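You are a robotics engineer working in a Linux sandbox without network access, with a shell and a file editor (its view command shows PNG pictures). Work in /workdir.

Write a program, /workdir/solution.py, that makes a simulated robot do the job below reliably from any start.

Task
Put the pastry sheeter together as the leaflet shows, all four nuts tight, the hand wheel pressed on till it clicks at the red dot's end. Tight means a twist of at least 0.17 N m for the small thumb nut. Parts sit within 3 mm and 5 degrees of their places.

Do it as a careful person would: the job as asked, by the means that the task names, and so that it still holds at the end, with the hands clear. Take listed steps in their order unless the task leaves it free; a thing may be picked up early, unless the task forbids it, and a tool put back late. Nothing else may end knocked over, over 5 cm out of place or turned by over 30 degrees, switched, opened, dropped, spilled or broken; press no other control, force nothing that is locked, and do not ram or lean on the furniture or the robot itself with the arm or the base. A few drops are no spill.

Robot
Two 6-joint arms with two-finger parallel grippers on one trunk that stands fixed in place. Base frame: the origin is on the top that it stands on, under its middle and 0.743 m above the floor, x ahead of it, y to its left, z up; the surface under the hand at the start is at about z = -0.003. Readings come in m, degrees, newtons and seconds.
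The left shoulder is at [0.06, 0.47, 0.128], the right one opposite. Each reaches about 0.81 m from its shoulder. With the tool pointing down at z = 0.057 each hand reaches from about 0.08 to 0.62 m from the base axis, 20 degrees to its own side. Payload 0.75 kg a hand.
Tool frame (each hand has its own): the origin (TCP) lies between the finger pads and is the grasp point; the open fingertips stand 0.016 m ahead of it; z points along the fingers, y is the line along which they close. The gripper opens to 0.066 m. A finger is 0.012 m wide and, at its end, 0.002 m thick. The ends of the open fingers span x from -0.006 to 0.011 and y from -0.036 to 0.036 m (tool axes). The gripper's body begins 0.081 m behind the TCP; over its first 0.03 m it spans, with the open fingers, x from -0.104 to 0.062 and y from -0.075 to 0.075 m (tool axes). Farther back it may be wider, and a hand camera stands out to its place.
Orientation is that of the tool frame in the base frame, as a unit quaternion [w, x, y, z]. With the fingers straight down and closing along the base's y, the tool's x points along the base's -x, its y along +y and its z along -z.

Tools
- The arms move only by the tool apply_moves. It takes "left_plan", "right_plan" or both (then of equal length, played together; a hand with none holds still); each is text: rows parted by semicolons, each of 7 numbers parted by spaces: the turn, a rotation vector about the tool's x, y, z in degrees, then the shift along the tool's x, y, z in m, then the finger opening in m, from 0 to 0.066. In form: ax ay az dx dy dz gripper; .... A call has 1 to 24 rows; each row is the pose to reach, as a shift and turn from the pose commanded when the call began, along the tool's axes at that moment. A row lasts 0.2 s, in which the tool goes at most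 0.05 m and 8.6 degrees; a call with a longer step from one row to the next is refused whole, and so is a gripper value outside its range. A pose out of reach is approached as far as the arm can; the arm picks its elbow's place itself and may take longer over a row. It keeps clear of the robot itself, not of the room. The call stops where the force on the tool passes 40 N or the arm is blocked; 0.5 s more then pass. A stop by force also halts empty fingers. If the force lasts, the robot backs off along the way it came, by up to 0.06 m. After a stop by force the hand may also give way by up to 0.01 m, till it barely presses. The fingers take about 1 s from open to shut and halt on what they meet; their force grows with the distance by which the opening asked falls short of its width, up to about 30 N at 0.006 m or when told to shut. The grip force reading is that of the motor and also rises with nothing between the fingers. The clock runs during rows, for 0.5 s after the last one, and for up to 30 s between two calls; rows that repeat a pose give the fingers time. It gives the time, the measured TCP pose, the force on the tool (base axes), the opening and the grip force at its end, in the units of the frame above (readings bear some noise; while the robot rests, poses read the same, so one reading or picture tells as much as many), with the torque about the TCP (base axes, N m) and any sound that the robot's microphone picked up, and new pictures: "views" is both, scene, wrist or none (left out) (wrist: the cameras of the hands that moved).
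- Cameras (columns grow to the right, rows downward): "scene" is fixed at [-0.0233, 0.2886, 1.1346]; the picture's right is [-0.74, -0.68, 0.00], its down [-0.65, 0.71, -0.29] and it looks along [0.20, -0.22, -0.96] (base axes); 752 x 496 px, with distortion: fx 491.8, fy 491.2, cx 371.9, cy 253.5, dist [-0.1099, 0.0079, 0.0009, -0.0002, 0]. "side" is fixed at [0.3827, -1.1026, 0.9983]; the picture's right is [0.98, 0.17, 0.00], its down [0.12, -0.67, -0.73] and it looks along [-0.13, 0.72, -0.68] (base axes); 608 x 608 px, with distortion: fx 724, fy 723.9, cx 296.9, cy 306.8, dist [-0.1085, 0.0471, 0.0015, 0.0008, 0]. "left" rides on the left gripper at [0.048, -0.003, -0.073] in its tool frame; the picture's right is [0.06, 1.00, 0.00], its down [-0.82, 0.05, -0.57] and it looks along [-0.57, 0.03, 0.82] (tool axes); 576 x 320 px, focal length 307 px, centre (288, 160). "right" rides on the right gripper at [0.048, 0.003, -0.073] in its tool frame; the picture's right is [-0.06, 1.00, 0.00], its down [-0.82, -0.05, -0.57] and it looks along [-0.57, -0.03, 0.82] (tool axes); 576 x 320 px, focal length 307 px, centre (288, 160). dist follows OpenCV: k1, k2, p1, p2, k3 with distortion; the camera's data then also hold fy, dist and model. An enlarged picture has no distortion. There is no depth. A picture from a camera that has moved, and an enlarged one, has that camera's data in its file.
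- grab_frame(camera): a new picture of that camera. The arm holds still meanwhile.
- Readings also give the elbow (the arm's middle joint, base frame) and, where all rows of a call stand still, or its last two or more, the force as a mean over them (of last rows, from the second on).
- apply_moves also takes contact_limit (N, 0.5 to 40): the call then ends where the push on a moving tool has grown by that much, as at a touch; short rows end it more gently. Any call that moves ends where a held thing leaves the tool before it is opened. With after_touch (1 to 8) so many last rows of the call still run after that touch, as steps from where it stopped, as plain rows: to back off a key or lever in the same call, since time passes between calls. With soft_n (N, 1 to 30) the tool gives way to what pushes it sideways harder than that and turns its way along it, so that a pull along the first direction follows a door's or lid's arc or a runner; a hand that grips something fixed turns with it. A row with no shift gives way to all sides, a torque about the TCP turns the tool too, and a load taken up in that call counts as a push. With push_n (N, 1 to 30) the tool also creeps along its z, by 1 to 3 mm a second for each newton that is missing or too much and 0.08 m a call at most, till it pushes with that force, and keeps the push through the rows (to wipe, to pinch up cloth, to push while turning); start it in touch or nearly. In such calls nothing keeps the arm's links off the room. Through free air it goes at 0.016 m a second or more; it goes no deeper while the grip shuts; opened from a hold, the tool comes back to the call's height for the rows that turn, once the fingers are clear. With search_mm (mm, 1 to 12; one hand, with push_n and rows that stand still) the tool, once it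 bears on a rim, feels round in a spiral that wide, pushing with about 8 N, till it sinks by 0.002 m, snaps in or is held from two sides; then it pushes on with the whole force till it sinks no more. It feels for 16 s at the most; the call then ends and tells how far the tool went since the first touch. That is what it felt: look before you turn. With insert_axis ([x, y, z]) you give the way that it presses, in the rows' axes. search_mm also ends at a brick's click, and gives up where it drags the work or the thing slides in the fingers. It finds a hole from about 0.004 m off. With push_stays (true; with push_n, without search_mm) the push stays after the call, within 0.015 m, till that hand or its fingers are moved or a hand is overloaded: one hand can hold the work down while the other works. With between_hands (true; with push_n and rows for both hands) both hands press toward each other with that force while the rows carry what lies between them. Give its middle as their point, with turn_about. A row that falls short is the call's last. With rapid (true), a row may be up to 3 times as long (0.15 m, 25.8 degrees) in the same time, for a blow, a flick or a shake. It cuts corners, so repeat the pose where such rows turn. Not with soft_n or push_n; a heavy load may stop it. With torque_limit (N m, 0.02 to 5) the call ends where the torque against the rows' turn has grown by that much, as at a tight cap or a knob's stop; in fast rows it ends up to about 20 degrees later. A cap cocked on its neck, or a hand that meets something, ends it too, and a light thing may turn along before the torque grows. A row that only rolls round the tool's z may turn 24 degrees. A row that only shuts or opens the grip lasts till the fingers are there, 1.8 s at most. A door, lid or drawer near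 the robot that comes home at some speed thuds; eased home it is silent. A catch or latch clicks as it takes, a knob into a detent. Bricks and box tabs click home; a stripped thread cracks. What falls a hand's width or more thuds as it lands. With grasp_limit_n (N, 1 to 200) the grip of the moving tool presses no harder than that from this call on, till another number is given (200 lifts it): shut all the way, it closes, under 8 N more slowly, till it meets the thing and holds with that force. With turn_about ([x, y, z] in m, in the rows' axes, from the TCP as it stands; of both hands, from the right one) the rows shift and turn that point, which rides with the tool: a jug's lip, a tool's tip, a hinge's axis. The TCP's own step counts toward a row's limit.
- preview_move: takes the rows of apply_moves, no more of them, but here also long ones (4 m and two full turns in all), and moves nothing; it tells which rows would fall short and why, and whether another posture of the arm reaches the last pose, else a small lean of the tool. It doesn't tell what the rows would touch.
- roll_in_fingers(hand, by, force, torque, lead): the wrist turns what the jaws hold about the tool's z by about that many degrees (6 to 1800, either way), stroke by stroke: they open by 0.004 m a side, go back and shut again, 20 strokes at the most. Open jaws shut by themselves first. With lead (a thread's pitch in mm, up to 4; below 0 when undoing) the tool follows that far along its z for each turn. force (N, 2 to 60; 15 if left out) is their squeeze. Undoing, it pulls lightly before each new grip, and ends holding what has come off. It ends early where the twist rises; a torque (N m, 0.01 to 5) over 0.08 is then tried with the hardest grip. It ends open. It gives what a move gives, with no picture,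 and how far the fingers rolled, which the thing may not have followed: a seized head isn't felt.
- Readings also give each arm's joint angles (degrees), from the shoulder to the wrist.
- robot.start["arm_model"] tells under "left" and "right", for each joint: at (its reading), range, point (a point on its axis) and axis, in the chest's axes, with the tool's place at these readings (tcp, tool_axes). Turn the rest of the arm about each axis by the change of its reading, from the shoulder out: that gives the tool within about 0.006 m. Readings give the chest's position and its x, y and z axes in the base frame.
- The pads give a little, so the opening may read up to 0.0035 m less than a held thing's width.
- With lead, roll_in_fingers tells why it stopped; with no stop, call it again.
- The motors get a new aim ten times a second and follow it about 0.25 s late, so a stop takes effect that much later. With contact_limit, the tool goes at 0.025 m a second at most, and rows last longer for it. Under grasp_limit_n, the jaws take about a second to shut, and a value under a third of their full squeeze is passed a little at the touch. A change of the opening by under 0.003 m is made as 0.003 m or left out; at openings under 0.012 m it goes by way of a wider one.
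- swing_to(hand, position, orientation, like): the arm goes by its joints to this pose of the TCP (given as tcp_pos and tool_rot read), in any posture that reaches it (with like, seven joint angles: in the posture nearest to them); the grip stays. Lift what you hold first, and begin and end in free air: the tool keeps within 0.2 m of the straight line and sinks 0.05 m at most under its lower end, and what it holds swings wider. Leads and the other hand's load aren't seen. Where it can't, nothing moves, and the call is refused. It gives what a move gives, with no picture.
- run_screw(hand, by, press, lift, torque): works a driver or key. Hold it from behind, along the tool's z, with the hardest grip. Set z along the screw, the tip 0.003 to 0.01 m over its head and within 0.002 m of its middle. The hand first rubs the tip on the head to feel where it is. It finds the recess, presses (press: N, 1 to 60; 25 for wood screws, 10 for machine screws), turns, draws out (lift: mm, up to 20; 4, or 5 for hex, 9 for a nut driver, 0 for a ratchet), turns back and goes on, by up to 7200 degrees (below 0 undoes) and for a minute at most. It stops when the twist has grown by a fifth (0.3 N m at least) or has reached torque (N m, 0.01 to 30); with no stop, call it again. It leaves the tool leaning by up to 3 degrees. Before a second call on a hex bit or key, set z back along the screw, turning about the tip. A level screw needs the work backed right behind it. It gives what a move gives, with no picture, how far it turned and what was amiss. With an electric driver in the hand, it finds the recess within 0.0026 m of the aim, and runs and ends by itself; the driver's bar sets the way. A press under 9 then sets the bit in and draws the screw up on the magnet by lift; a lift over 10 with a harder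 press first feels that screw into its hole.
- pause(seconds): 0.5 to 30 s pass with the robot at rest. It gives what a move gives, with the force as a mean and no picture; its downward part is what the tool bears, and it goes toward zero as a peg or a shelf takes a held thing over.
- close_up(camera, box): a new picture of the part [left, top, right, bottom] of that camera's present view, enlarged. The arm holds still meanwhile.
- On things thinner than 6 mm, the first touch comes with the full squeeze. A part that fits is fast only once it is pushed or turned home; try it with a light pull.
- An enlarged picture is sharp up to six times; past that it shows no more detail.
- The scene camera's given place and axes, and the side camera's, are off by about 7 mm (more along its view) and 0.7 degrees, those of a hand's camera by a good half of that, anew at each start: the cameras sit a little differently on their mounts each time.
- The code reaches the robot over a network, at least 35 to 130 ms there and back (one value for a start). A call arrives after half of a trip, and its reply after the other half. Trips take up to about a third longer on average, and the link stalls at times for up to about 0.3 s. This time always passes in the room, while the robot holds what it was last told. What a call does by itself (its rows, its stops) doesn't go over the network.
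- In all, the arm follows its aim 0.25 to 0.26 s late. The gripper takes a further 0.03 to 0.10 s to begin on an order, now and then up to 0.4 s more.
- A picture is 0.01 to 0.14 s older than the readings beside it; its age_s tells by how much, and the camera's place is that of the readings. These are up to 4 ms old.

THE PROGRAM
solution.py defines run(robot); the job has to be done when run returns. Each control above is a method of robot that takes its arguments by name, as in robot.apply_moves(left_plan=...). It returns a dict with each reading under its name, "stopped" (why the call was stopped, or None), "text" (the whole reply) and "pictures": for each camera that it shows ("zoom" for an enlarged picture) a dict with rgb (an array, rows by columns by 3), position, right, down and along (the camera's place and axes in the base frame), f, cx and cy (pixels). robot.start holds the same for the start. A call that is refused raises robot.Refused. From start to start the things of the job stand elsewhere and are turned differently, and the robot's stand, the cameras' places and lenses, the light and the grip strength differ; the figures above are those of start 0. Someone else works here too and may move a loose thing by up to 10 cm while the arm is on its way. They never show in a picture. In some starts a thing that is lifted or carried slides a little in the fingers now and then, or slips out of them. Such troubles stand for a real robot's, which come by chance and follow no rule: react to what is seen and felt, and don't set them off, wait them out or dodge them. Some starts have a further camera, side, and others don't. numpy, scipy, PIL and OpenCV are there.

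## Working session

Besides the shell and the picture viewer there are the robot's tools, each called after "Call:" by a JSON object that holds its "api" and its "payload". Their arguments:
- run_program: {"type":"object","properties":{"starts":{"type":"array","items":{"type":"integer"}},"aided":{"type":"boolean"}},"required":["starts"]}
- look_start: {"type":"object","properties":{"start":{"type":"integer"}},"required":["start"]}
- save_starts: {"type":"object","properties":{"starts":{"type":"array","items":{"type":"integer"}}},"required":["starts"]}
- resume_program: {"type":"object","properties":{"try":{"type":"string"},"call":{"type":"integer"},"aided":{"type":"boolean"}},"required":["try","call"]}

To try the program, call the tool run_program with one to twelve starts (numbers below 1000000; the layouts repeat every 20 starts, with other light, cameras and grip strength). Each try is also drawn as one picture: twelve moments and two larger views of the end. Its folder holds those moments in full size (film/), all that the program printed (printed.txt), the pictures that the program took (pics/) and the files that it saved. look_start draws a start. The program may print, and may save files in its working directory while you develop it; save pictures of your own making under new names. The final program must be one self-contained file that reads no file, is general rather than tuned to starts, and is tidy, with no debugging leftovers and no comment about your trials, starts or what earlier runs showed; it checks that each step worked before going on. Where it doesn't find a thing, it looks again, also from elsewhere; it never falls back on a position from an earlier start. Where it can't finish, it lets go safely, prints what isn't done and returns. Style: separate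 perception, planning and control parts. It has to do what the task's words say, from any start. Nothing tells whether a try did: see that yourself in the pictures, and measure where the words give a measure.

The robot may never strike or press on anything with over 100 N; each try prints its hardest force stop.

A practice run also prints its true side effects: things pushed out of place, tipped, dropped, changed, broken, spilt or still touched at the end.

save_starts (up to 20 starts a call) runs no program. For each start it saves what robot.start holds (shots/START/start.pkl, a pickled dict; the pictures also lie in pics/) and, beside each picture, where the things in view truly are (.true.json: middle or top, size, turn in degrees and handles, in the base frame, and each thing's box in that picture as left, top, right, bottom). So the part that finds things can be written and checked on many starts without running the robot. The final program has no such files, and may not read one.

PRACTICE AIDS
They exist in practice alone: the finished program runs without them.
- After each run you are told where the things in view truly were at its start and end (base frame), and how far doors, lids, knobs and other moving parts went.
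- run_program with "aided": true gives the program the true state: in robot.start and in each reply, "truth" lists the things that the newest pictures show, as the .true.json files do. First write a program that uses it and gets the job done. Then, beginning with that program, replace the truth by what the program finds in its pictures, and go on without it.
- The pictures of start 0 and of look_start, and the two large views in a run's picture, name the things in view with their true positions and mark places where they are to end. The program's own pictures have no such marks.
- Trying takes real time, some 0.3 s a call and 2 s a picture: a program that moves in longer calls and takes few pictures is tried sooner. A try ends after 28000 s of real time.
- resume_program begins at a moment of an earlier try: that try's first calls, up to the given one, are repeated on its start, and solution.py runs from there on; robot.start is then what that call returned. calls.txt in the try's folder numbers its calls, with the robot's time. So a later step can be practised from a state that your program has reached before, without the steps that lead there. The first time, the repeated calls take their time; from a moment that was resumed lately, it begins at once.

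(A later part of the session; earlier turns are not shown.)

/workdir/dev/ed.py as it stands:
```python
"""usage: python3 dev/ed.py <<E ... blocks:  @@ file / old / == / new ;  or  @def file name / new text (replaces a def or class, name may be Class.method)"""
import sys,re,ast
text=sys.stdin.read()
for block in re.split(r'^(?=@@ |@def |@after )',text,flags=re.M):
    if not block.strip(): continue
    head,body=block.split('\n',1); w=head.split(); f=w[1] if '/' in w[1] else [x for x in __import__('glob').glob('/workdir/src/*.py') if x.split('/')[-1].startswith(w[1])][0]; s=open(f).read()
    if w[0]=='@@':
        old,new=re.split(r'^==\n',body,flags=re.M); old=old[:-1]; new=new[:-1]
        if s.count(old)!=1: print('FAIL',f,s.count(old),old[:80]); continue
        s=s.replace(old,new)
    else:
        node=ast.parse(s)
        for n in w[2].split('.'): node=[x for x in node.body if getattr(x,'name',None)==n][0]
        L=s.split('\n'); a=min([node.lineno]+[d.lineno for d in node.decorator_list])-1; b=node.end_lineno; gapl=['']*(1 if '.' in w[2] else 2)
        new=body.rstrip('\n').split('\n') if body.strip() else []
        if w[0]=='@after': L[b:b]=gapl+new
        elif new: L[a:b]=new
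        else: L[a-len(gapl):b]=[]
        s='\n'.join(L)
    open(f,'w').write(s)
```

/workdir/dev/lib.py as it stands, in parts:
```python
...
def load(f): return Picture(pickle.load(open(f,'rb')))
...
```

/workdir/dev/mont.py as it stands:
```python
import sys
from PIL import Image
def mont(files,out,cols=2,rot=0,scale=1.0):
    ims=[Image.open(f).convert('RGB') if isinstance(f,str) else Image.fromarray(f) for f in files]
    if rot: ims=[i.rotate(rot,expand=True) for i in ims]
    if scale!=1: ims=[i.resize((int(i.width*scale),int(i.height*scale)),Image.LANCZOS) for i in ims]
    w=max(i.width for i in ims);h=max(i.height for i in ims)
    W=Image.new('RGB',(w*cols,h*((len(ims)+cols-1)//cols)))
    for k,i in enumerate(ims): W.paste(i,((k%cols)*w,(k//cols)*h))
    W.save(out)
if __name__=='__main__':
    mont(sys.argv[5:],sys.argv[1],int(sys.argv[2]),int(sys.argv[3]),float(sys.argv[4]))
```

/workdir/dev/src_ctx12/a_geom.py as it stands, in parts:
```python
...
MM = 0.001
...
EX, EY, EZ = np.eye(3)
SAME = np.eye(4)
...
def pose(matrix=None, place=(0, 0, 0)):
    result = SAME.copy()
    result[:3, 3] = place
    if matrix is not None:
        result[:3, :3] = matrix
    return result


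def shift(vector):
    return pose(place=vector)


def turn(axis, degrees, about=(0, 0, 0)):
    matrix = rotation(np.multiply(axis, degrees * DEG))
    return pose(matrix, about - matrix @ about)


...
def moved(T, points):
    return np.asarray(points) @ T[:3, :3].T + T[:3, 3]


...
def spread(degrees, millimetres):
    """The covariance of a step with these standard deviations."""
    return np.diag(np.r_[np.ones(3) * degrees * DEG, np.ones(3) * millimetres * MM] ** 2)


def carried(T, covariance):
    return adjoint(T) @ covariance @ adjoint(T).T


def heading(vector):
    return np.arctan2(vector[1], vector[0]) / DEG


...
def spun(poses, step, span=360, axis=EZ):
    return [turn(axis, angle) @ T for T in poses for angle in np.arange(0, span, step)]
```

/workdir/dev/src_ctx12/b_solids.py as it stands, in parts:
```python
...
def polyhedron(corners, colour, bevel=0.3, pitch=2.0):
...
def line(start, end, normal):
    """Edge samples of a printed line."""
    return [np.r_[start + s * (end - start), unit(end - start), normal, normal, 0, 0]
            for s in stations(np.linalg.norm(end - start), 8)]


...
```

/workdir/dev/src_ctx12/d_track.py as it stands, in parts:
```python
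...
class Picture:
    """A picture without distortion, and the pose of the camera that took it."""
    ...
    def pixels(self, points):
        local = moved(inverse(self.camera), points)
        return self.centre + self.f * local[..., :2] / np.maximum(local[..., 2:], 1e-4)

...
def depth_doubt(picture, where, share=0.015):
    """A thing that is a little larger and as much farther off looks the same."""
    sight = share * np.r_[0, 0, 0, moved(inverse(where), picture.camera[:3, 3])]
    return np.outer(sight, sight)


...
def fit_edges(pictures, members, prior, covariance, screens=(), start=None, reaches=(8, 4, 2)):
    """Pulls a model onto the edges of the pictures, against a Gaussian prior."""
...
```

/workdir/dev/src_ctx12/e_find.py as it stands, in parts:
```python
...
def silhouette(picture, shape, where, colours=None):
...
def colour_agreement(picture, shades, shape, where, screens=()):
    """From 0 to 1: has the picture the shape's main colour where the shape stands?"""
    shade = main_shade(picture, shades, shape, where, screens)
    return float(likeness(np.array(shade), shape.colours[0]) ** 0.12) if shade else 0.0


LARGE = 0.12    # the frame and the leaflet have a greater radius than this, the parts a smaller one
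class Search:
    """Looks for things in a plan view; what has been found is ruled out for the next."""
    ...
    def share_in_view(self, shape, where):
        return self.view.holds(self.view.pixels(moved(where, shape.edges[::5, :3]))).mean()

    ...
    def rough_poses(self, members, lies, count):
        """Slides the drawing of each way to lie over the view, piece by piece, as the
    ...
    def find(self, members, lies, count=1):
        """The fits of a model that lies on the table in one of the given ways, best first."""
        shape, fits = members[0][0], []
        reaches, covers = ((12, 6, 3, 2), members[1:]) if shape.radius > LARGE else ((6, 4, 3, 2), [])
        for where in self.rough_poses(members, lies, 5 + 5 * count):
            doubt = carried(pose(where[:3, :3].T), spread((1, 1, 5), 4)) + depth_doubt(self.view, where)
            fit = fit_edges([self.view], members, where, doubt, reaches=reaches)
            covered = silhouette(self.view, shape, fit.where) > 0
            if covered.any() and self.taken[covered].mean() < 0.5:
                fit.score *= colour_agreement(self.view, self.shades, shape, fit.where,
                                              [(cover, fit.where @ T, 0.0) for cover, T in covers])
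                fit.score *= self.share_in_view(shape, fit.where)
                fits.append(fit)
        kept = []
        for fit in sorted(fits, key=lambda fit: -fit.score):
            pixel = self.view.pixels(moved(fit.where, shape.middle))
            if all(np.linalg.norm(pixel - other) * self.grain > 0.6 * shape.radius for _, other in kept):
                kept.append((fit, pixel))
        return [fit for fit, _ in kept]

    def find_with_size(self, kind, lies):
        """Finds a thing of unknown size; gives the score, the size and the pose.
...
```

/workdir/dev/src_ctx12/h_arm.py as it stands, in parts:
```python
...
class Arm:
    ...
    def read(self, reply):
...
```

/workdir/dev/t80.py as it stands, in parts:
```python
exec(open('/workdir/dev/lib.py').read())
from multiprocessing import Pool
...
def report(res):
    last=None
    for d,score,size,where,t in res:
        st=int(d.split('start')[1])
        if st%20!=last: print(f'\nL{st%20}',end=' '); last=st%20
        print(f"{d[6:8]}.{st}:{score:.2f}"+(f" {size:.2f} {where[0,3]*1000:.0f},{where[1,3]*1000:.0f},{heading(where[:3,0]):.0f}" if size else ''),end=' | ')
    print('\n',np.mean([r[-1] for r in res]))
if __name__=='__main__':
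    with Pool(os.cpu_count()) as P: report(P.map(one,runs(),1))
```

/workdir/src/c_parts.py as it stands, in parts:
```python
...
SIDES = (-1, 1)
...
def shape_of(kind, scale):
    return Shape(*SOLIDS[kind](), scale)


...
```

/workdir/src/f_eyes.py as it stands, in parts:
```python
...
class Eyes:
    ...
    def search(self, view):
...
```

View /workdir/dev/m.png

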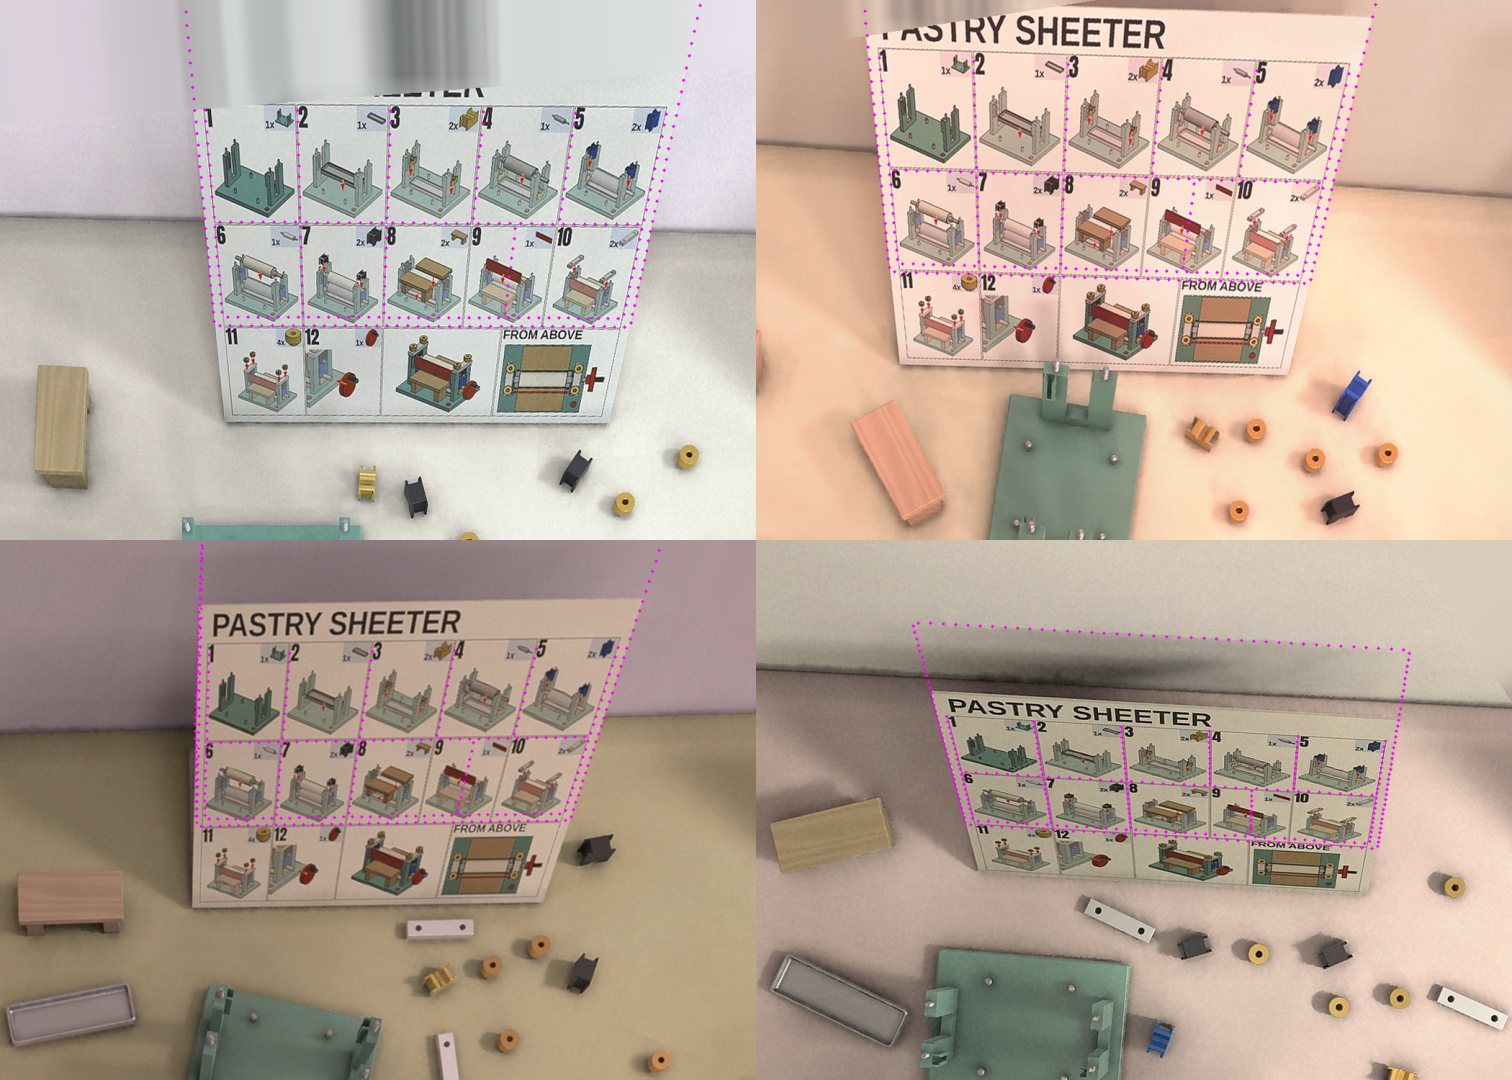

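```bash
cd /workdir; cat dev/lib.py | head -30; ls /tmp/leaf | wc -l; nproc
cat > dev/t82.py <<'E'
exec(open('/workdir/dev/lib.py').read())
from multiprocessing import Pool
import pickle
cv2.setNumThreads(1)
def search_of(k):
    rgb,f,c,cam,seen,taken=pickle.load(open(f'/tmp/leaf/{k}.pkl','rb'))
    p=Picture(dict(rgb=rgb,f=f,cx=c[0],cy=c[1],right=cam[:3,0],down=cam[:3,1],along=cam[:3,2],position=cam[:3,3])); p.seen=seen
    s=Search(p,-0.005); s.taken=taken; return s
def keys(): return sorted([os.path.basename(p)[:-4] for p in glob.glob('/tmp/leaf/*.pkl')],key=lambda k:(int(k.split('.')[1])%20,k))
def one(k):
    s=search_of(k); t=time.process_time()
    score,size,where=s.find_leaflet() if hasattr(s,'find_leaflet') else s.find_with_size("leaflet",spun([turn(EZ,-15)],1.5,30))
    return k,score,size,where,time.process_time()-t
def report(res):
    last=None
    for k,score,size,where,t in res:
        st=int(k.split('.')[1])
        if st%20!=last: print(f'\nL{st%20}',end=' '); last=st%20
        print(f"{k}:{score:.2f}"+(f" {size:.2f} {where[0,3]*1000:.0f},{where[1,3]*1000:.0f},{heading(where[:3,0]):.0f}" if size else ''),end=' | ')
    print('\n',np.mean([r[-1] for r in res]))
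if __name__=='__main__':
    with Pool(os.cpu_count()) as P: res=P.map(one,keys(),1)
    report(res); pickle.dump(res,open('/tmp/leafres.pkl','wb'))
E
python3 dev/ed.py <<'E'
@def c_parts leaflet_solids
LEAFLET_UP = np.array([0.53, 0, 0.848])
PANEL = (83.5, 85.8)    # the width and height of a panel in the leaflet's grid, in mm


def leaflet_solids():
    """The leaflet leans back along x; its printed grid serves as marks."""
    up, face = LEAFLET_UP, np.cross(LEAFLET_UP, EY)
    heights = 6.3 + PANEL[1] * np.arange(4)
    rules = [line(h * up - 209 * EY, h * up + 209 * EY, face) for h in heights]
    for low, high, ys in zip(heights, heights[1:], [(-2.5, -1, 0.5, 1.5, 2.5)] + 2 * [np.arange(-2.5, 3)]):
        rules += [line(y * PANEL[0] * EY + low * up, y * PANEL[0] * EY + high * up, face) for y in ys]
    corners = [y * EY + h * up + x * EX for y in (-218, 218) for h, x in ((0, 0), (298, 0), (0, 120))]
    return [polyhedron(corners, "white", 0.01, 8)], rules
E
python3 -c "
import numpy as np; print(np.cross([0.53,0,0.848],[0,1,0]))"; time python3 dev/t82.py
```

```text
import glob, pickle, json, sys, time, os
for _f in sorted(glob.glob('/workdir/src/[a-y]_*.py')):
    exec(compile(open(_f).read(), _f, 'exec'))
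from PIL import Image
sys.path.insert(0,'/workdir/dev')
from mont import mont
np.set_printoptions(precision=2, suppress=True, linewidth=170)
def overlay(pic, groups, screens=(), up=2, img=None):
    im = cv2.resize(pic.rgb, None, fx=up, fy=up, interpolation=cv2.INTER_CUBIC) if img is None else img
    for members, where in groups:
        p,t,rim = visible_edges(pic, members, where, screens)
        px,n = drawn(pic, where, p, t)
        for a,b,r in zip(px,n,rim):
            d=b[::-1]*(1,-1)*0.8
            cv2.line(im, tuple(((a*up-0.5-d)*16).astype(int)), tuple(((a*up-0.5+d)*16).astype(int)), (255,0,255) if r else (0,255,255), 1, cv2.LINE_AA, 4)
    return im
def show(T): 
    s=to_step(T); return np.r_[s[:3]/DEG, s[3:]/MM]
def load(f): return Picture(pickle.load(open(f,'rb')))
def readlog(run):
    out=[]
    with open(f'/workdir/runs/{run}/log.pkl','rb') as f:
        while True:
            try: out.append(pickle.load(f))
            except EOFError: break
    return out
def rtcp(r,h):
    q=r[h+'_tool_rot']; return pose(Rotation.from_quat([q[1],q[2],q[3],q[0]]).as_matrix(),r[h+'_tcp_pos'])
def truth(s): return json.load(open(f'/workdir/shots/{s%20}/pics/000_scene.true.json'))['things']
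def true_frame(th):
68
2
[-0.848  0.     0.53 ]

L0 51.40:0.50 0.91 495,-74,0 | 54.60:0.52 0.93 500,-59,2 | 57.80:0.39 0.94 483,0,-0 | 67.120:0.52 0.91 465,-69,2 | 
L1 56.61:0.44 1.00 520,-124,-3 | 58.41:0.52 1.00 529,-124,-2 | 64.81:0.50 0.99 516,-118,-3 | 67.121:0.61 1.00 544,-109,-5 | 
L2 51.42:0.47 1.00 423,-120,2 | 56.62:0.43 1.00 423,-112,0 | 67.122:0.52 1.00 455,-116,1 | 67.82:0.50 1.00 431,-127,-0 | 
L3 51.43:0.59 0.94 537,-80,-0 | 56.63:0.57 0.95 543,-85,0 | 58.83:0.37 0.94 528,-79,-1 | 66.123:0.58 0.95 532,-72,1 | 67.103:0.53 0.94 540,-50,-0 | 
L4 56.64:0.62 0.95 488,-91,3 | 58.44:0.58 0.96 503,-75,3 | 66.124:0.44 0.96 490,-108,3 | 
L5 58.45:0.52 0.96 420,-204,-6 | 67.125:0.45 0.98 408,-197,-4 | 67.65:0.63 0.96 396,-219,-6 | 
L6 54.46:0.58 0.99 467,-78,-6 | 56.66:0.57 1.00 467,-70,-5 | 64.86:0.54 1.00 472,-75,-5 | 66.126:0.46 0.95 484,-78,-6 | 
L7 54.47:0.49 0.95 492,-125,-1 | 56.67:0.58 0.99 504,-106,-1 | 66.127:0.48 1.00 472,-88,-1 | 
L8 54.48:0.56 1.00 531,-123,-3 | 57.88:0.59 0.99 516,-130,-1 | 58.68:0.51 1.00 520,-129,-1 | 64.108:0.50 1.01 531,-146,-1 | 66.128:0.51 1.00 545,-118,-5 | 
L9 57.89:0.53 1.04 521,-84,3 | 58.49:0.46 1.04 499,-83,3 | 58.69:0.53 1.04 513,-100,3 | 64.109:0.54 1.04 501,-95,5 | 66.129:0.59 1.06 509,-97,2 | 
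L10 56.70:0.57 1.05 485,-123,-4 | 58.50:0.51 0.99 479,-122,-3 | 
L11 55.71:0.52 1.00 481,-58,0 | 58.91:0.44 0.95 489,-37,-1 | 67.111:0.42 1.00 472,-81,-0 | 
L12 54.52:0.46 0.99 486,-152,-7 | 57.72:0.52 1.06 506,-153,-6 | 57.92:0.40 1.01 492,-152,-6 | 
L13 54.53:0.43 0.95 486,-171,-4 | 55.73:0.53 0.98 493,-173,-4 | 64.93:0.52 0.94 502,-158,-3 | 
L14 55.74:0.57 0.98 502,-96,-4 | 64.94:0.54 1.00 525,-107,-5 | 
L15 54.55:0.51 0.97 457,-140,-6 | 56.75:0.53 0.99 482,-141,-4 | 
L16 51.36:0.52 1.02 503,-147,-1 | 55.56:0.51 1.01 523,-143,-0 | 57.76:0.45 1.05 509,-137,-1 | 
L17 56.57:0.54 0.94 520,-89,-6 | 57.77:0.51 0.94 520,-80,-8 | 58.37:0.58 0.93 517,-80,-5 | 
L18 51.38:0.59 1.06 530,-74,1 | 55.58:0.46 1.07 526,-85,1 | 57.78:0.48 1.07 550,-70,-0 | 
L19 51.39:0.42 1.00 508,-143,-8 | 55.59:0.45 0.94 523,-147,-7 | 57.79:0.42 0.99 513,-141,-6 | 64.99:0.42 1.02 526,-148,-6 | 
 6.182283496647057
real	3m36.622s
user	7m5.110s
sys	0m2.288s
```

```bash
cd /workdir; python3 dev/ed.py <<'E'
@def e_find Search.find
    def fitted(self, members, where):
        """The fit of a model near a rough pose; nothing if its place is ruled out."""
        shape = members[0][0]
        reaches, covers = ((12, 6, 3, 2), members[1:]) if shape.radius > LARGE else ((6, 4, 3, 2), [])
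        doubt = carried(pose(where[:3, :3].T), spread((1, 1, 5), 4)) + depth_doubt(self.view, where)
        fit = fit_edges([self.view], members, where, doubt, reaches=reaches)
        covered = silhouette(self.view, shape, fit.where) > 0
        if not covered.any() or self.taken[covered].mean() >= 0.5:
            return None
        fit.score *= colour_agreement(self.view, self.shades, shape, fit.where,
                                      [(cover, fit.where @ T, 0.0) for cover, T in covers])
        fit.score *= self.share_in_view(shape, fit.where)
        return fit

    def find(self, members, lies, count=1):
        """The fits of a model that lies on the table in one of the given ways, best first."""
        shape, kept = members[0][0], []
        fits = [self.fitted(members, where) for where in self.rough_poses(members, lies, 5 + 5 * count)]
        for fit in sorted(filter(None, fits), key=lambda fit: -fit.score):
            pixel = self.view.pixels(moved(fit.where, shape.middle))
            if all(np.linalg.norm(pixel - other) * self.grain > 0.6 * shape.radius for _, other in kept):
                kept.append((fit, pixel))
        return [fit for fit, _ in kept]
@def e_find Search.find_with_size
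    def best_with_size(self, fits):
        """The score, the true size and the pose that the best of some (fit, model's size) gives.

        A model that fits above or below the table is too small or too large by as much."""
        fits = [(fit, size) for fit, size in fits if fit]
        if not fits:
            return 0.0, None, None
        fit, size = max(fits, key=lambda entry: entry[0].score)
        eye = self.view.camera[:3, 3]
        growth = (eye[2] - self.level) / (eye[2] - fit.where[2, 3])
        place = eye + growth * (fit.where[:3, 3] - eye)
        return fit.score, round(size * growth, 3), shift(place) @ turn(EZ, heading(fit.where[:3, 0]))

    def find_with_size(self, kind, lies):
        return self.best_with_size((fit, size) for size in (0.94, 1.0, 1.06)
                                   for fit in self.find([(shape_of(kind, size), SAME)], lies, 0))

    def find_leaflet(self):
        """A grid also fits when it is off by a panel or a margin, so these neighbours get a try."""
        score, size, where = self.find_with_size("leaflet", spun([turn(EZ, -15)], 1.5, 30))
        hops = [0 * EY] + [s * MM * hop for s in SIDES
                           for hop in (PANEL[0] * EY, PANEL[1] * LEAFLET_UP, 9 * EY, 6 * LEAFLET_UP)]
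        while size:
            other = self.best_with_size(
                (self.fitted([(shape_of("leaflet", tried), SAME)], where @ shift(size * hop)), tried)
                for tried in np.round(size + np.array([-0.04, 0, 0.04]), 2) for hop in hops)
            if other[0] < score + 0.01:
                break
            score, size, where = other
        return score, size, where
@@ f_eyes
search.find_with_size("leaflet", spun([turn(EZ, -15)], 1.5, 30))
==
search.find_leaflet()
E
time python3 dev/t82.py
```

```text
L0 51.40:0.52 0.92 495,-69,3 | 54.60:0.59 0.92 500,-66,1 | 57.80:0.58 0.91 483,-79,-0 | 67.120:0.57 0.90 465,-73,2 | 
L1 56.61:0.44 1.00 520,-124,-3 | 58.41:0.55 1.01 529,-130,-4 | 64.81:0.50 0.99 516,-118,-3 | 67.121:0.61 1.00 544,-109,-5 | 
L2 51.42:0.51 1.00 423,-123,2 | 56.62:0.49 0.99 423,-115,0 | 67.122:0.54 1.00 456,-116,1 | 67.82:0.50 1.00 431,-127,-0 | 
L3 51.43:0.59 0.94 537,-80,-0 | 56.63:0.59 0.95 543,-85,0 | 58.83:0.46 0.95 543,-81,-1 | 66.123:0.58 0.95 532,-72,1 | 67.103:0.61 0.95 539,-53,-0 | 
L4 56.64:0.62 0.95 488,-91,3 | 58.44:0.58 0.96 503,-75,3 | 66.124:0.49 0.96 493,-109,3 | 
L5 58.45:0.53 0.96 425,-204,-6 | 67.125:0.52 0.97 409,-194,-4 | 67.65:0.63 0.96 396,-219,-6 | 
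L6 54.46:0.58 0.99 467,-78,-6 | 56.66:0.63 0.99 463,-69,-5 | 64.86:0.54 1.00 472,-75,-5 | 66.126:0.55 0.99 484,-82,-6 | 
L7 54.47:0.52 0.97 492,-116,-1 | 56.67:0.59 0.99 506,-106,-1 | 66.127:0.58 1.01 471,-86,-1 | 
L8 54.48:0.61 1.00 532,-123,-2 | 57.88:0.59 0.99 516,-130,-1 | 58.68:0.54 1.00 522,-129,-2 | 64.108:0.54 1.01 532,-147,-1 | 66.128:0.52 1.04 543,-128,-2 | 
L9 57.89:0.53 1.04 521,-84,3 | 58.49:0.52 1.04 502,-82,2 | 58.69:0.61 1.05 509,-101,3 | 64.109:0.60 1.04 509,-96,4 | 66.129:0.60 1.06 510,-97,3 | 
L10 56.70:0.62 1.03 490,-119,-3 | 58.50:0.51 0.99 479,-122,-3 | 
L11 55.71:0.52 1.00 481,-58,0 | 58.91:0.53 0.94 484,-35,-1 | 67.111:0.46 1.00 479,-81,-1 | 
L12 54.52:0.54 1.05 492,-152,-6 | 57.72:0.52 1.06 506,-153,-6 | 57.92:0.48 1.01 488,-150,-6 | 
L13 54.53:0.56 0.97 488,-168,-4 | 55.73:0.59 0.98 497,-175,-3 | 64.93:0.52 0.94 502,-158,-3 | 
L14 55.74:0.60 0.99 504,-97,-3 | 64.94:0.54 1.00 525,-107,-5 | 
L15 54.55:0.55 0.96 463,-138,-5 | 56.75:0.64 0.99 487,-144,-4 | 
L16 51.36:0.52 1.02 503,-147,-1 | 55.56:0.53 1.01 525,-144,-1 | 57.76:0.52 1.02 515,-138,-1 | 
L17 56.57:0.62 0.93 521,-84,-6 | 57.77:0.57 0.93 526,-80,-7 | 58.37:0.61 0.93 525,-82,-5 | 
L18 51.38:0.61 1.07 530,-71,1 | 55.58:0.55 1.08 523,-88,-0 | 57.78:0.56 1.08 543,-73,-0 | 
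L19 51.39:0.43 1.01 508,-144,-7 | 55.59:0.54 0.99 528,-147,-6 | 57.79:0.43 0.99 515,-141,-6 | 64.99:0.42 1.02 526,-148,-6 | 
 10.028548930735292
real	5m47.943s
user	11m26.245s
sys	0m2.555s
```

```bash
cd /workdir; cat src/i_hand.py; sed -n 135,353p src/k_job.py
```

```text
UNITS = np.array([DEG] * 3 + [MM] * 3)
STUD_TIP, PITCH = 6.2, 1.0      # how far a nut travels in all and in a turn, mm
TIGHTENING = (0.34, 0.28, 0.24, 0.21, 0.19, 0.18, 0.175)    # N m; the fingers slip at about the second


class Handler:
    """One arm at work on parts, steered by its camera."""

    def __init__(self, arm, eyes):
        self.arm, self.hand, self.other, self.eyes, self.world = arm, arm.hand, arm.other, eyes, eyes.world
        self.frame = None       # by this arm's reckoning
        self.twin = SAME        # how the held part is to be turned against its seat
        self.rebound = None     # where to go back to after pressing
        self.parting = None     # the tool's pose when it last let go of a seated part
        self.failures = 0       # with the present hold
        self.hold_doubt = self.hold_score = self.watch = self.way = None

    def room(self):
        return Room(self.world, more=self.other.bodies())

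    def hold(self):
        """The hold to plan from: the intended one, unless the load has slipped."""
        arm = self.arm
        far, degrees = gap(arm.hold, inverse(arm.grip.tool))
        if far < 2.5 * MM and degrees < 5:
            return Hold(self.hand, arm.grip)
        aside, _, out = moved(arm.hold @ arm.grip.tool, FINGERTIP) - FINGERTIP
        is_firm = out < 4 * MM and abs(aside) < 0.3 * arm.held.shape.radius
        return Hold(self.hand, replace(arm.grip, tool=inverse(arm.hold), seats=arm.grip.seats and is_firm))

    def get_clear(self):
        """Raises the hand till it and its load stand free."""
        arm, room = self.arm, Room(self.world)
        if self.rebound is not None:
            arm.move(self.rebound, pace=0.004, touching=True)
            self.rebound = None
        for far in np.arange(0, 0.16, 0.01):
            tool = raised(self.hand, arm.tool, far)
            if room.clearance(tool, WIDEST, arm.load) > 8 * MM:
                break
        if far:
            arm.move(tool, pace=0.006, touching=True)
        if not arm.held and arm.opening < WIDEST:
            arm.set_fingers(WIDEST)

    def grasp(self, step, sight, short_of):
        """Closes in on a thing by sight, and shuts the fingers on it."""
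        arm, thing, grip = self.arm, step.thing, step.grip
        self.rebound, seen = arm.tool, sight(None)
        for back, plays in ((0.035, (2, 2)), (0.012, (2.5, 2.5)), (0, (1.2, 1.6, 2, 2.5, 3, 3.5))):
            for play in plays:
                arm.move(short_of(seen @ grip.tool, back), pace=0.006)
                seen = sight(seen)
                if moved(seen @ grip.tool, hand_at(step.opening).points)[:, 2].min() < self.world.level - 7 * MM:
                    raise Setback(f"the {thing.kind} has tipped")
                if gap(arm.tool, short_of(seen @ grip.tool, back))[0] < play * MM:
                    break
        if gap(arm.tool, seen @ grip.tool)[0] > 3.5 * MM:
            raise Setback(f"the hand does not get to the {thing.kind}")
        hold = grip.squared(inverse(arm.tool) @ seen)
        arm.set_fingers(0.0)
        if not max(grip.width - 4 * MM, 0.3 * MM) < arm.width < grip.width + 1.2 * MM:
            arm.set_fingers(step.opening)
            raise Setback(f"the fingers did not close on the {thing.kind} as they should")
        self.world.forget(thing)
        arm.held, arm.grip, arm.hold = thing, grip, hold
        self.frame, self.rebound, self.failures = self.world.frame.where, None, 0

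    def pick_up(self, step):
        arm, thing = self.arm, step.thing
        thing.where = step.where
        arm.set_fingers(step.opening)
        arm.travel(self.room(), backed_off(self.hand, thing.where @ step.grip.tool, 0.04))
        self.grasp(step, functools.partial(self.eyes.sight, arm, thing), functools.partial(backed_off, self.hand))
        low = arm.tool
        arm.move(raised(self.hand, low, 0.03), pace=0.008)
        self.check_hold()
        if self.hold_score < 0.22:
            arm.move(low, pace=0.004, touching=True)
            arm.let_go(step.opening - step.grip.width)
            raise Setback(f"what the fingers held was not the {thing.kind} as it was seen")

    def offer(self, step):
        self.arm.travel(self.room(), step.where @ inverse(self.arm.hold))
        self.check_hold()
        step.thing.where = self.arm.tool @ self.arm.hold

    def take_over(self, step):
        arm, giver, thing = self.arm, self.other, step.thing
        arm.set_fingers(step.opening)
        room = Room(self.world, more=giver.bodies(berth=5 * MM) + [(thing.shape, thing.where, 3 * MM)])
        arm.travel(room, drawn_back(thing.where @ step.grip.tool, 0.04))
        self.grasp(step, functools.partial(self.eyes.sight_offered, arm, giver), drawn_back)
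        giver.let_go(8 * MM)
        giver.move(drawn_back(giver.tool, 0.04), pace=0.008)
        self.check_hold()

    def own_view(self):
        """The load as this hand's camera sees it, in the tool's axes."""
        arm = self.arm
        picture, frame = self.eyes.whole(self.hand, arm.mount), inverse(arm.tool) @ self.frame
        return View(picture, arm.held.shape,
                    fingers_in(picture, arm) + [(shape, frame @ T, 0.5 * MM) for shape, T in self.world.assembly()])

    def slipped(self):
        """What is known of the hold if the load may have slid or swivelled, and how much wider to search."""
        pads = inverse(self.arm.hold) @ shift(0.5 * FINGERTIP)
        return (Belief(self.arm.grip.squared(self.arm.hold), carried(pads, spread((1.2, 5, 1.2), (2, 0.6, 2)))),
                carried(pads, spread((0, 5, 0), (2, 0, 3))))

    def check_hold(self):
        view = self.own_view()
        belief = view.refine(*self.slipped())
        self.arm.hold, self.hold_doubt, self.hold_score = belief.where, belief.doubt, belief.score
        return view.picture

    def set_down(self, step):
        arm, spot = self.arm, step.where
        arm.travel(self.room(), raised(self.hand, spot @ inverse(arm.hold), 0.025))
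        self.check_hold()
        arm.settle(shift(5 * MM * EZ) @ spot @ inverse(arm.hold))
        arm.move(shift(-2 * MM * EZ) @ spot @ inverse(arm.hold), pace=0.002, touching=True)
        step.thing.where, step.thing.propped = levelled(arm.tool @ arm.hold, spot), False
        arm.let_go(step.opening - step.grip.width)
        self.world.loose.append(step.thing)
        arm.move(backed_off(self.hand, arm.tool, 0.04))

    def post_watch(self, thing, way, picture, known):
        """Brings the other hand to where it sees a part well at these poses in the frame."""
        arm, world = self.arm, self.world
        scenes = [(self.frame @ T @ self.twin, arm.bodies(self.tool_for(T), 0.03)) for T in way]
        tool = lookout(Room(world, but=thing, margin=0.01), self.other, picture, thing.shape, scenes,
                       UNITS * PARTS[thing.kind].play, known)
        if tool is None:
            raise Setback("the other hand finds no place to watch from")
        self.other.travel(Room(world, more=arm.bodies()), tool)
        self.watch = Watch(self.eyes, self.other)

    def frame_doubt(self, picture, where):
        """What this hand's view of the frame leaves open of the load's pose, once that is here in the frame."""
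        arm = self.arm
        view = picture.taken_from(where @ inverse(arm.hold) @ arm.mount)
        drawing = Drawing(view, self.world.assembly(), SAME, fingers_in(view, arm) + [(arm.held.shape, where, 0.0)])
        prior = carried(where, spread(0.8, 3))
        return carried(inverse(where), np.linalg.inv(drawing.firmness(SAME) + np.linalg.inv(prior)))

    def in_the_way(self):
        return [(hand_at(self.arm.width), inverse(self.frame) @ self.arm.tool, 1.5 * MM)]

    def measure(self, millimetres=1.2):
        """Where the held part is in the frame, by both hands' cameras.

        Either it sits in the fingers as before, or it has slipped as one of the cameras
        suggests; the account that suits both pictures best is taken."""
        arm, own = self.arm, self.own_view()
        frame = self.eyes.sight_frame(arm, [own.picture.taken_from(arm.tool @ arm.mount)], self.frame, millimetres)
        tool = inverse(frame.where) @ arm.tool
        side = self.watch.look(arm.held, tool @ arm.hold, [(hand_at(arm.width), tool, 1.5 * MM)])
        watched = functools.partial(side.refine, origin=tool, unsure=spread(0.1, 0.15) + carried(
            inverse(tool @ arm.hold), 2 * frame.covariance))
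        stayed = watched(Belief(arm.hold, self.hold_doubt + spread(0.15, 0.08)), spread(1, 1.5))
        stayed.score += own.refine(Belief(stayed.where, spread(0.1, 0.1))).score + 0.06
        best = max(stayed, watched(own.refine(*self.slipped())), key=lambda belief: belief.score)
        led = watched(*self.slipped())
        if led.score > 0.3 and max(np.divide(gap(led.where, best.where), (1 * MM, 2))) > 1:
            checked = own.refine(Belief(led.where, 2 * led.doubt + spread(0.3, 0.3)))
            best = max(best, watched(checked), key=lambda belief: belief.score)
        arm.hold, self.hold_doubt, self.hold_score = best.where, best.doubt, best.score / 2
        where = tool @ arm.hold @ from_step(best.rest)
        self.frame = arm.tool @ arm.hold @ inverse(where)
        return where

    def tool_for(self, goal):
        return self.frame @ goal @ self.twin @ inverse(self.arm.hold)

    def bring(self, goal, pace=0.005, **options):
        """Moves the held part to a pose in the frame; gives by how much it is off."""
        self.arm.move(self.tool_for(goal), pace=pace, **options)
        return to_step(inverse(goal) @ self.measure() @ inverse(self.twin)) / UNITS

    def steer(self, goal, play, **options):
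        """The same, till it is within this play; tells whether it has come anywhere near."""
        for index in range(3):
            error = np.abs(self.bring(goal, **options))
            if (error < np.multiply(play, 1 + 0.3 * index)).all():
                break
        return (error < np.add(play, 3)).all()

    def back_out(self):
        """Takes the held part out by the way that it came; gives the setback."""
        self.arm.move(*map(self.tool_for, self.way[::-1]), pace=0.004, touching=True)
        return Setback(f"the {self.arm.held.kind} does not go into its place")

    def lower(self, top, end):
        """Lowers the held part; gives by how much it is off in the end.

        Where a corner catches on a rim, the part is eased off and aimed a little the other way."""
        def lowered(depth, pace):
            aside = np.clip(-np.mean(misses, 0), -1.5, 1.5) * (MM, MM, 0)
            return self.bring(between(top, end, depth / length) @ shift(aside), pace, touching=True)

        length, levers = gap(top, end)[0] / MM, np.ptp(self.arm.held.shape.points, axis=0)[[1, 0]] / (2 * MM)
        depth, misses = 0.0, [np.zeros(3)]
        for _ in range(24):
            aim = min(depth + (15 if depth > 6 else 7), length)
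            error = lowered(aim, 0.003)
            if (np.abs(error[:5]) > (12, 7, 7, 6, 6)).any():
                break
            reached = aim - error[5]
            if reached > length - 2 or (aim == length and reached > max(12, length - 6)):
                return error
            reached -= np.abs(error[:2]) @ levers * DEG
            if reached > min(aim - 4, max(depth + 3, 8)):
                depth, misses = reached, misses if reached < 6 else misses[:1]
            else:
                depth, misses = reached - 3, misses + [error[3:]]
                lowered(depth, 0.005)
        raise self.back_out()

    def line_up(self, step, further=()):
        """Brings the held part to just clear of its seat; gives that pose."""
        thing, part, may_doubt = step.thing, PARTS[step.thing.kind], len(self.world.mishaps) < 3
        self.frame, self.twin = self.world.frame.where, step.twin
        self.way = [step.where @ self.world.kit.sized(T) for T in part.way]
        self.arm.travel(self.room(), self.tool_for(self.way[0]))
        picture, poses = self.check_hold(), self.way + [step.where @ T for T in (part.short_by(step.drop), *further)]
        if may_doubt and belies_notch(picture, thing, self.arm.hold, shadows=0.35):
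            raise Askew(f"the {thing.kind} is the wrong way up")
        known = self.hold_doubt + spread(0.2, 0.4) + self.frame_doubt(picture, poses[-1] @ self.twin)
        self.post_watch(thing, poses, picture, known)
        self.measure(2.5)
        for goal in self.way[:-1]:
            self.steer(goal, np.multiply(part.play, 1.5) + 1)
        if not (self.steer(self.way[-1], part.play) or self.steer(self.way[-1], part.play)):
            raise self.back_out()
        if may_doubt and self.hold_score < 0.4:
            raise Askew(f"the {thing.kind} sits askew in the fingers")
        return self.way[-1]

    def leave(self, where):
        """Lets go of the part, which now sits here in the frame."""
        self.arm.held.where, self.parting = where, self.arm.tool
        self.world.seated.append(self.arm.held)
        self.arm.let_go(5 * MM)

    def drop_in(self, step):
        """Lowers the held part into its seat and lets go; tells whether it is plainly home."""
        arm, thing, seat = self.arm, step.thing, step.where @ step.twin
        top, end = self.line_up(step), step.where @ PARTS[thing.kind].short_by(step.drop)
        if np.abs(self.lower(top, end)[3:5]).max() > 1 and not step.drop:
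            self.steer(end, (30, 30, 2, 0.9, 0.9, 30), pace=0.002, touching=True)
        self.leave(seat)
        arm.move(raised(self.hand, arm.tool, gap(top, end)[0] + 0.02), pace=0.01)
        arm.set_fingers(WIDEST)
        return (self.watch.examine(thing, seat_beliefs(seat, step.drop), self.in_the_way())
                and self.world.kit.is_home(thing, step.where))

    def nudge(self, grip, by):
        """Takes hold again of the part last seated, and shifts it by this much in the frame."""
        arm = self.arm
        arm.set_fingers(wider(grip.width, 10 * MM))
        arm.travel(self.room(), raised(self.hand, self.parting, 0.025))
        arm.move(self.parting, pace=0.005)
        arm.settle(self.parting)
        arm.set_fingers(0.0)
        back = shift(moved(inverse(arm.tool), self.parting[:3, 3]) * EY)    # shutting has drawn it aside
        arm.settle(shift(self.frame[:3, :3] @ by + 1.5 * MM * EZ) @ arm.tool @ back, 0.6 * MM, 6)
        self.parting = levelled(arm.tool, self.parting)
        arm.let_go(5 * MM)
        arm.move(raised(self.hand, arm.tool, 0.025), pace=0.01)
        arm.set_fingers(WIDEST)

    def perch(self, seat):
        """Sets the nut on the tip of its stud with a little turn; gives its pose there."""
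        tip, hold = seat @ self.world.kit.sized(at(0, 0, STUD_TIP)), self.arm.hold
        for attempt in range(5):
            self.arm.move(self.tool_for(tip), pace=0.002, touching=True)
            error = self.bring(tip @ at(0, 0, -1.5, -25), 0.002, touching=True) - (0, 0, 0, 0, 0, 1.5)
            if (np.abs(error) < (4, 4, 180, 1.4, 1.4, 1 + 0.15 * attempt)).all():
< truncated lines 280-317 >
    def nut_height(self, nut, seat):
        """Looks how far a nut still has to go, in mm."""
        self.watch.examine(nut, [Belief(nut.where, spread(0.5, (0.4, 0.4, 1.8)))], self.in_the_way())
        height = max(0, (nut.where - seat)[2, 3] / MM)
        nut.where = seat @ at(0, 0, height)
        return height

    def run_down(self, nut, seat, span):
        """Turns a nut stroke by stroke; tells whether it has come down on its seat."""
        stalls = 0
        for count in range(int(2.2 * 360 * STUD_TIP / PITCH / span)):
            stalls = stalls + 1 if self.twist(nut, span, 0.14) else 0
            nut.where = nut.where @ at(0, 0, -0.9 * PITCH * span / 360 * (not stalls))
            look = stalls or count % int(600 / span) == 0
            is_down = look and self.nut_height(nut, seat) < min(1.2 * stalls, 3)
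            self.regrip(nut, span, look)
            if is_down:
                return True
        return False

    def tighten(self, nut, span):
        for torque in TIGHTENING:
            if self.twist(nut, min(span, 60), torque):
                return True
            self.regrip(nut, span, False)
        return False

    def start_nut(self, step):
        self.line_up(step, [turn(EZ, -step.span / 2), turn(EZ, -step.span)])
        step.thing.where, self.arm.held = self.perch(step.where), None
        self.world.seated.append(step.thing)

    def return_to_nut(self, step):
        """Takes hold of a nut that is on its stud already."""
        arm, nut, above = self.arm, step.thing, step.where @ PARTS["nut"].way[0]
        arm.grip, arm.hold = step.grip, inverse(step.grip.tool)
        self.frame, self.twin = self.world.frame.where, step.twin
        arm.set_fingers(wider(arm.grip.width, 10 * MM))
        arm.travel(self.room(), self.tool_for(above))
        poses = [above] + [step.where @ turn(EZ, -share * step.span) for share in (0, 0.5, 1)]
        self.post_watch(nut, poses, self.eyes.hand_picture(arm), spread(2, 2))
        self.nut_height(nut, step.where)
        self.sight_frame(2.5)
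        arm.settle(self.tool_for(above))
        self.regrip(nut, step.span, True)

    def screw_down(self, step):
        arm, nut = self.arm, step.thing
        if self.run_down(nut, step.where, step.span):
            nut.where = step.where
            nut.fast = self.tighten(nut, step.span)
        arm.set_fingers(wider(arm.grip.width, 9 * MM))
        arm.move(backed_off(self.hand, arm.tool, 0.04))
        if not nut.fast:
            raise Setback("the nut does not get tight")

    def click_on(self, seat):
        """Presses the wheel home; tells whether it has clicked."""
        arm, first = self.arm, self.tool_for(seat)
        for newtons, slant in ((26, 0.65), (30, 0.35), (34, 0.65), (34, 0.35)):
            if arm.clicks or gap(self.tool_for(seat), first)[1] > 9:
                break
            self.steer(seat @ at(1, 0, 0), (30, 1.5, 1.5, 2, 1.2, 1.2), pace=0.002, touching=True)
            arm.press(-self.frame[:3, 0], newtons * wheel_push(arm.tool, self.frame @ seat, slant), 15 * MM)
            self.measure(2.5)
        return arm.clicks > 0

    def enter(self, top, seat):
        """Starts the wheel on its shaft with a light push; tells whether that has worked."""
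        inward = -self.frame[:3, 0]
        for newtons in (5, 7, 9):
            self.arm.move(self.tool_for(seat @ at(7, 0, 0)), pace=0.002, touching=True)
            self.arm.press(inward, newtons * inward, 4 * MM)
            if (inverse(seat) @ self.measure(2.5))[0, 3] < 9.5 * MM * self.world.kit.scale:
                return True
            self.steer(top, PARTS["wheel"].play)
        return False

    def slide_on(self, step):
        arm, wheel, seat = self.arm, step.thing, step.where
        arm.clicks = 0
        is_started, hold = self.enter(self.line_up(step), seat), arm.hold
        wheel.fast = is_started and self.click_on(seat)
        arm.hold = hold
        if not wheel.fast:
            raise self.back_out()
        tool = self.tool_for(seat)
        self.leave(seat @ step.twin)
        arm.move(tool, backed_off(self.hand, tool, 0.05), pace=0.006)

    def press_down(self, point, newtons, give):
        """Presses with shut fingers on a point of the assembly, which may give so far."""
        arm, self.frame = self.arm, self.world.frame.where
        tool = pressing_pose(self.room(), self.hand, moved(self.frame, point))[1]
        if tool is None:
            raise Setback("the hand does not get to where it should press")
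        tool = inverse(self.frame) @ tool
        arm.set_fingers(0.0)
        arm.travel(self.room(), raised(self.hand, self.frame @ tool, 0.015))
        for millimetres in (2.5, 1.2):
            self.sight_frame(millimetres)
            arm.settle(self.frame @ tool, 1.5 * MM)
        self.rebound, arm.clicks = shift(0.01 * EZ) @ arm.tool, 0
        arm.move(shift(-6 * MM * EZ) @ arm.tool, pace=0.002, touching=True)
        arm.press(-EZ, -newtons * EZ, give + 3 * MM)


        searches, tried = self.searches(kinds), {kind: list(self.world.doubted) for kind in PARTS}
        while any(map(self.world.missing, kinds)) and (search := next(searches, None)):
            for kind in filter(self.world.missing, MOST_STRIKING_FIRST):
                self.take_stock(search, kind, True, tried[kind])

    def frame_guesses(self):
        world, last = self.world, self.world.frame.where
        yield last
        lie = pose(last[:3, :3], (0, 0, last[2, 3] - world.level))
        for name in self.eyes.corrections:
            for fit in self.overview(name).find(world.assembly(), spun([turn(EZ, -60) @ lie], 3, 120))[:2]:
                yield levelled(fit.where, last)

    def find_frame_again(self):
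        """Tries one guess after another till two views of a hand's camera bear it out."""
        eyes, frame, last = self.eyes, self.world.frame, self.world.frame.where
        for frame.where in self.frame_guesses():
            ayes = 0
            for arm in self.look_at(frame.middle, (0.3, 0.36), 3):
                fit = eyes.sight_frame(arm, [eyes.hand_picture(arm)], frame.where, 2.5 if ayes else 6)
                if fit.score > FRAME_SEEN:
                    frame.where, ayes = levelled(fit.where, frame.where), ayes + 1
                if ayes > 1:
                    self.world.frame_is_sure = True
                    return
        frame.where = last
        raise Setback("the frame is nowhere to be seen")

    def holder(self):
        return next((handler for handler in self.handlers.values() if handler.arm.held), None)

    def plan(self, kind, seat):
        world = self.world
        if not world.frame_is_sure:
            self.find_frame_again()
        if holder := self.holder():
            thing, hold = holder.arm.held, holder.hold()
            return next_step(world, [(thing, hold)], seat) or parking_step(world, thing, hold)
        self.look_for([kind])
        return next_step(world, [(thing, thing.where) for thing in world.loose if thing.kind == kind], seat)

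    def carry_out(self, step):
        handler, partner = self.handlers[step.hand], self.handlers[OTHER[step.hand]]
        self.use(partner.hand if step.action == "take over" else step.hand)
        if step.action == "pick up":
            handler.pick_up(step)
        elif step.action == "set down":
            handler.set_down(step)
        elif step.action == "take over":
            partner.offer(step)
            handler.take_over(step)
        elif step.thing.kind == "nut":
            self.screw_on(step)
        elif step.thing.kind == "wheel":
            handler.slide_on(step)
        else:
            self.insert(step)

    def get_clear(self):
        for handler in self.handlers.values():
            with contextlib.suppress(Setback):
                handler.get_clear()

    def put_down(self):
        """Lays whatever is held on the table, where it is to be looked at afresh."""
        with contextlib.suppress(Setback):
            if (holder := self.holder()) and (step := parking_step(self.world, holder.arm.held, holder.hold())):
                self.carry_out(step)
                self.world.forget(step.thing)
                self.world.last_seen[step.thing.kind] = step.thing.middle

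    def recover(self, step, setback):
        """Takes note of a step that has failed, and gets the hands clear."""
        world = self.world
        if step:
            world.mishaps.append(step.tool(world))
            world.last_seen[step.thing.kind] = self.arms[step.hand].tool[:3, 3]
        if isinstance(setback, Knock) or (step and step.action == "seat"):
            world.frame_is_sure = False
        self.get_clear()
        if holder := self.holder():
            holder.failures += 1
            if holder.failures > 3 or isinstance(setback, Askew):
                self.put_down()

    def press_down(self, point, newtons, give):
        """Presses on the assembly with the hand that stands better for it."""
        room, place = Room(self.world), moved(self.world.frame.where, point)
        arm = self.use(min(HANDS, key=lambda hand: pressing_pose(room, hand, place)[0]))
        with contextlib.suppress(Setback):
            self.handlers[arm.hand].press_down(point, newtons, give)
        self.get_clear()

    def look_in_frame(self, thing, seat):
        """Looks afresh where a part sits; gives by how much it is short of its seat."""
        world, part = self.world, PARTS[thing.kind]
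        beliefs = seat_beliefs(seat, (part.drops[-1] + 10) * MM)
        for arm in self.look_at(moved(world.frame.where, thing.middle), (0.2, 0.26), 4):
            try:
                if Watch(self.eyes, arm).examine(thing, beliefs, []):
                    return (thing.middle - moved(seat, thing.shape.middle)) @ part.outward
            except Setback:
                self.find_frame_again()
        world.forget(thing)
        raise Setback(f"the {thing.kind} is not in its place")

    def press_home(self, thing, seat):
        """Presses down a part that has stuck. If that does not help, it is to be taken out again."""
        world = self.world
        for newtons in (12, 20, None):
            short = self.look_in_frame(thing, seat)
            if world.kit.is_home(thing, seat):
                return
            if newtons:
                self.press_down(thing.top, newtons, short)
        where = world.frame.where @ thing.where
        if next_step(world, [(thing, where)], min(map(world.kit.sized, PARTS[thing.kind].seats),
                                                  key=lambda T: gap(T, seat)[0])):
            world.forget(thing)
            world.add(replace(thing, where=where))
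            raise Setback(f"the {thing.kind} does not sit as it should")

    def centre(self, step):
        """Measures a part on a bare flat from several sides, and nudges it till it lies well within its place."""
        thing, place = step.thing, step.where
        for play in (1.5, 1.5, 1.8, 2.0, np.inf):
            views = [Watch(self.eyes, arm).look(thing, place, [])
                     for arm in self.look_at(moved(self.world.frame.where, thing.middle), (0.24, 0.3), 4)]
            offset = sum(np.median([far for view in views for far in view.rim_offsets(place, axis)] or [0]) * axis
                         for axis in (EX, EY))
            thing.where = pose(thing.where[:3, :3], place[:3, 3] + offset)
            if np.linalg.norm(offset) < play * MM:
                return
            self.use(step.hand)
            self.handlers[step.hand].nudge(step.grip, -offset)

    def insert(self, step):
        if not self.handlers[step.hand].drop_in(step):
            self.press_home(step.thing, step.where @ step.twin)
        if PARTS[step.thing.kind].unguided:
            self.centre(step)

    def screw_on(self, step):
        """Puts the held nut on its stud and turns it tight. If the turning fails, it goes on after a fresh look."""
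        nut, seat = step.thing, step.where
        self.handlers[step.hand].start_nut(step)
        for attempt in range(4):
            if attempt:
                self.find_frame_again()
                self.look_in_frame(nut, seat)
                step = screwing_step(self.world, nut, seat) or step
            try:
                if attempt:
                    self.use(step.hand)
                    self.handlers[step.hand].return_to_nut(step)
                self.handlers[step.hand].screw_down(step)
            except Setback as setback:
                self.recover(step, setback)
            if nut.fast:
                return

    def fit(self, kind, seat):
        """Takes a part to its seat step by step, planning anew after each."""
        world, fruitless, failed = self.world, 0, []
        world.mishaps, world.doubted = [], []
        for _ in range(40):
            step = None
            try:
                step = self.plan(kind, seat)
                if step:
                    self.carry_out(step)
                elif (fruitless := fruitless + 1) > 3:
                    break
                else:
                    unreachable = [thing for thing in world.loose if thing.kind == kind]
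                    world.doubted *= bool(unreachable)
                    world.doubt(unreachable)
            except Setback as setback:
                self.recover(step, setback)
                if step and step.action == "pick up":
                    failed.append(step.thing)
                    world.doubt([thing for thing in world.loose if failed.count(thing) > 2])
            if step and step.thing in world.seated:
                return
        raise Setback(f"no {kind} could be brought to its place")

    def assemble(self):
        self.get_ready()
        for kind in PARTS:
            for seat in vacant_seats(self.world, kind):
                self.fit(kind, seat)

    def wind_up(self):
        self.get_clear()
        self.put_down()
        for arm in self.arms.values():
            with contextlib.suppress(Setback):
                self.park(arm)

    def shortcomings(self):
        seated = self.world.seated
        left = {kind: len(part.seats) - sum(thing.kind == kind for thing in seated) for kind, part in PARTS.items()}
        return ([f"{count} x {kind} not fitted" for kind, count in left.items() if count]
                + [f"a {thing.kind} is not fast" for thing in seated if thing.kind in ("nut", "wheel") and not thing.fast]
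                + [f"a {thing.kind} does not sit right" for thing in seated if not any(
                    self.world.kit.is_home(thing, self.world.kit.sized(seat)) for seat in PARTS[thing.kind].seats)])


def run(robot):
    job = Job(robot)
    try:
        job.assemble()
    except (Setback, robot.Refused) as trouble:
        print(f"Stopped early: {trouble}.")
    job.wind_up()
    undone = job.shortcomings()
    print(f"Not done: {'; '.join(undone)}." if undone else "The sheeter is put together.")
```

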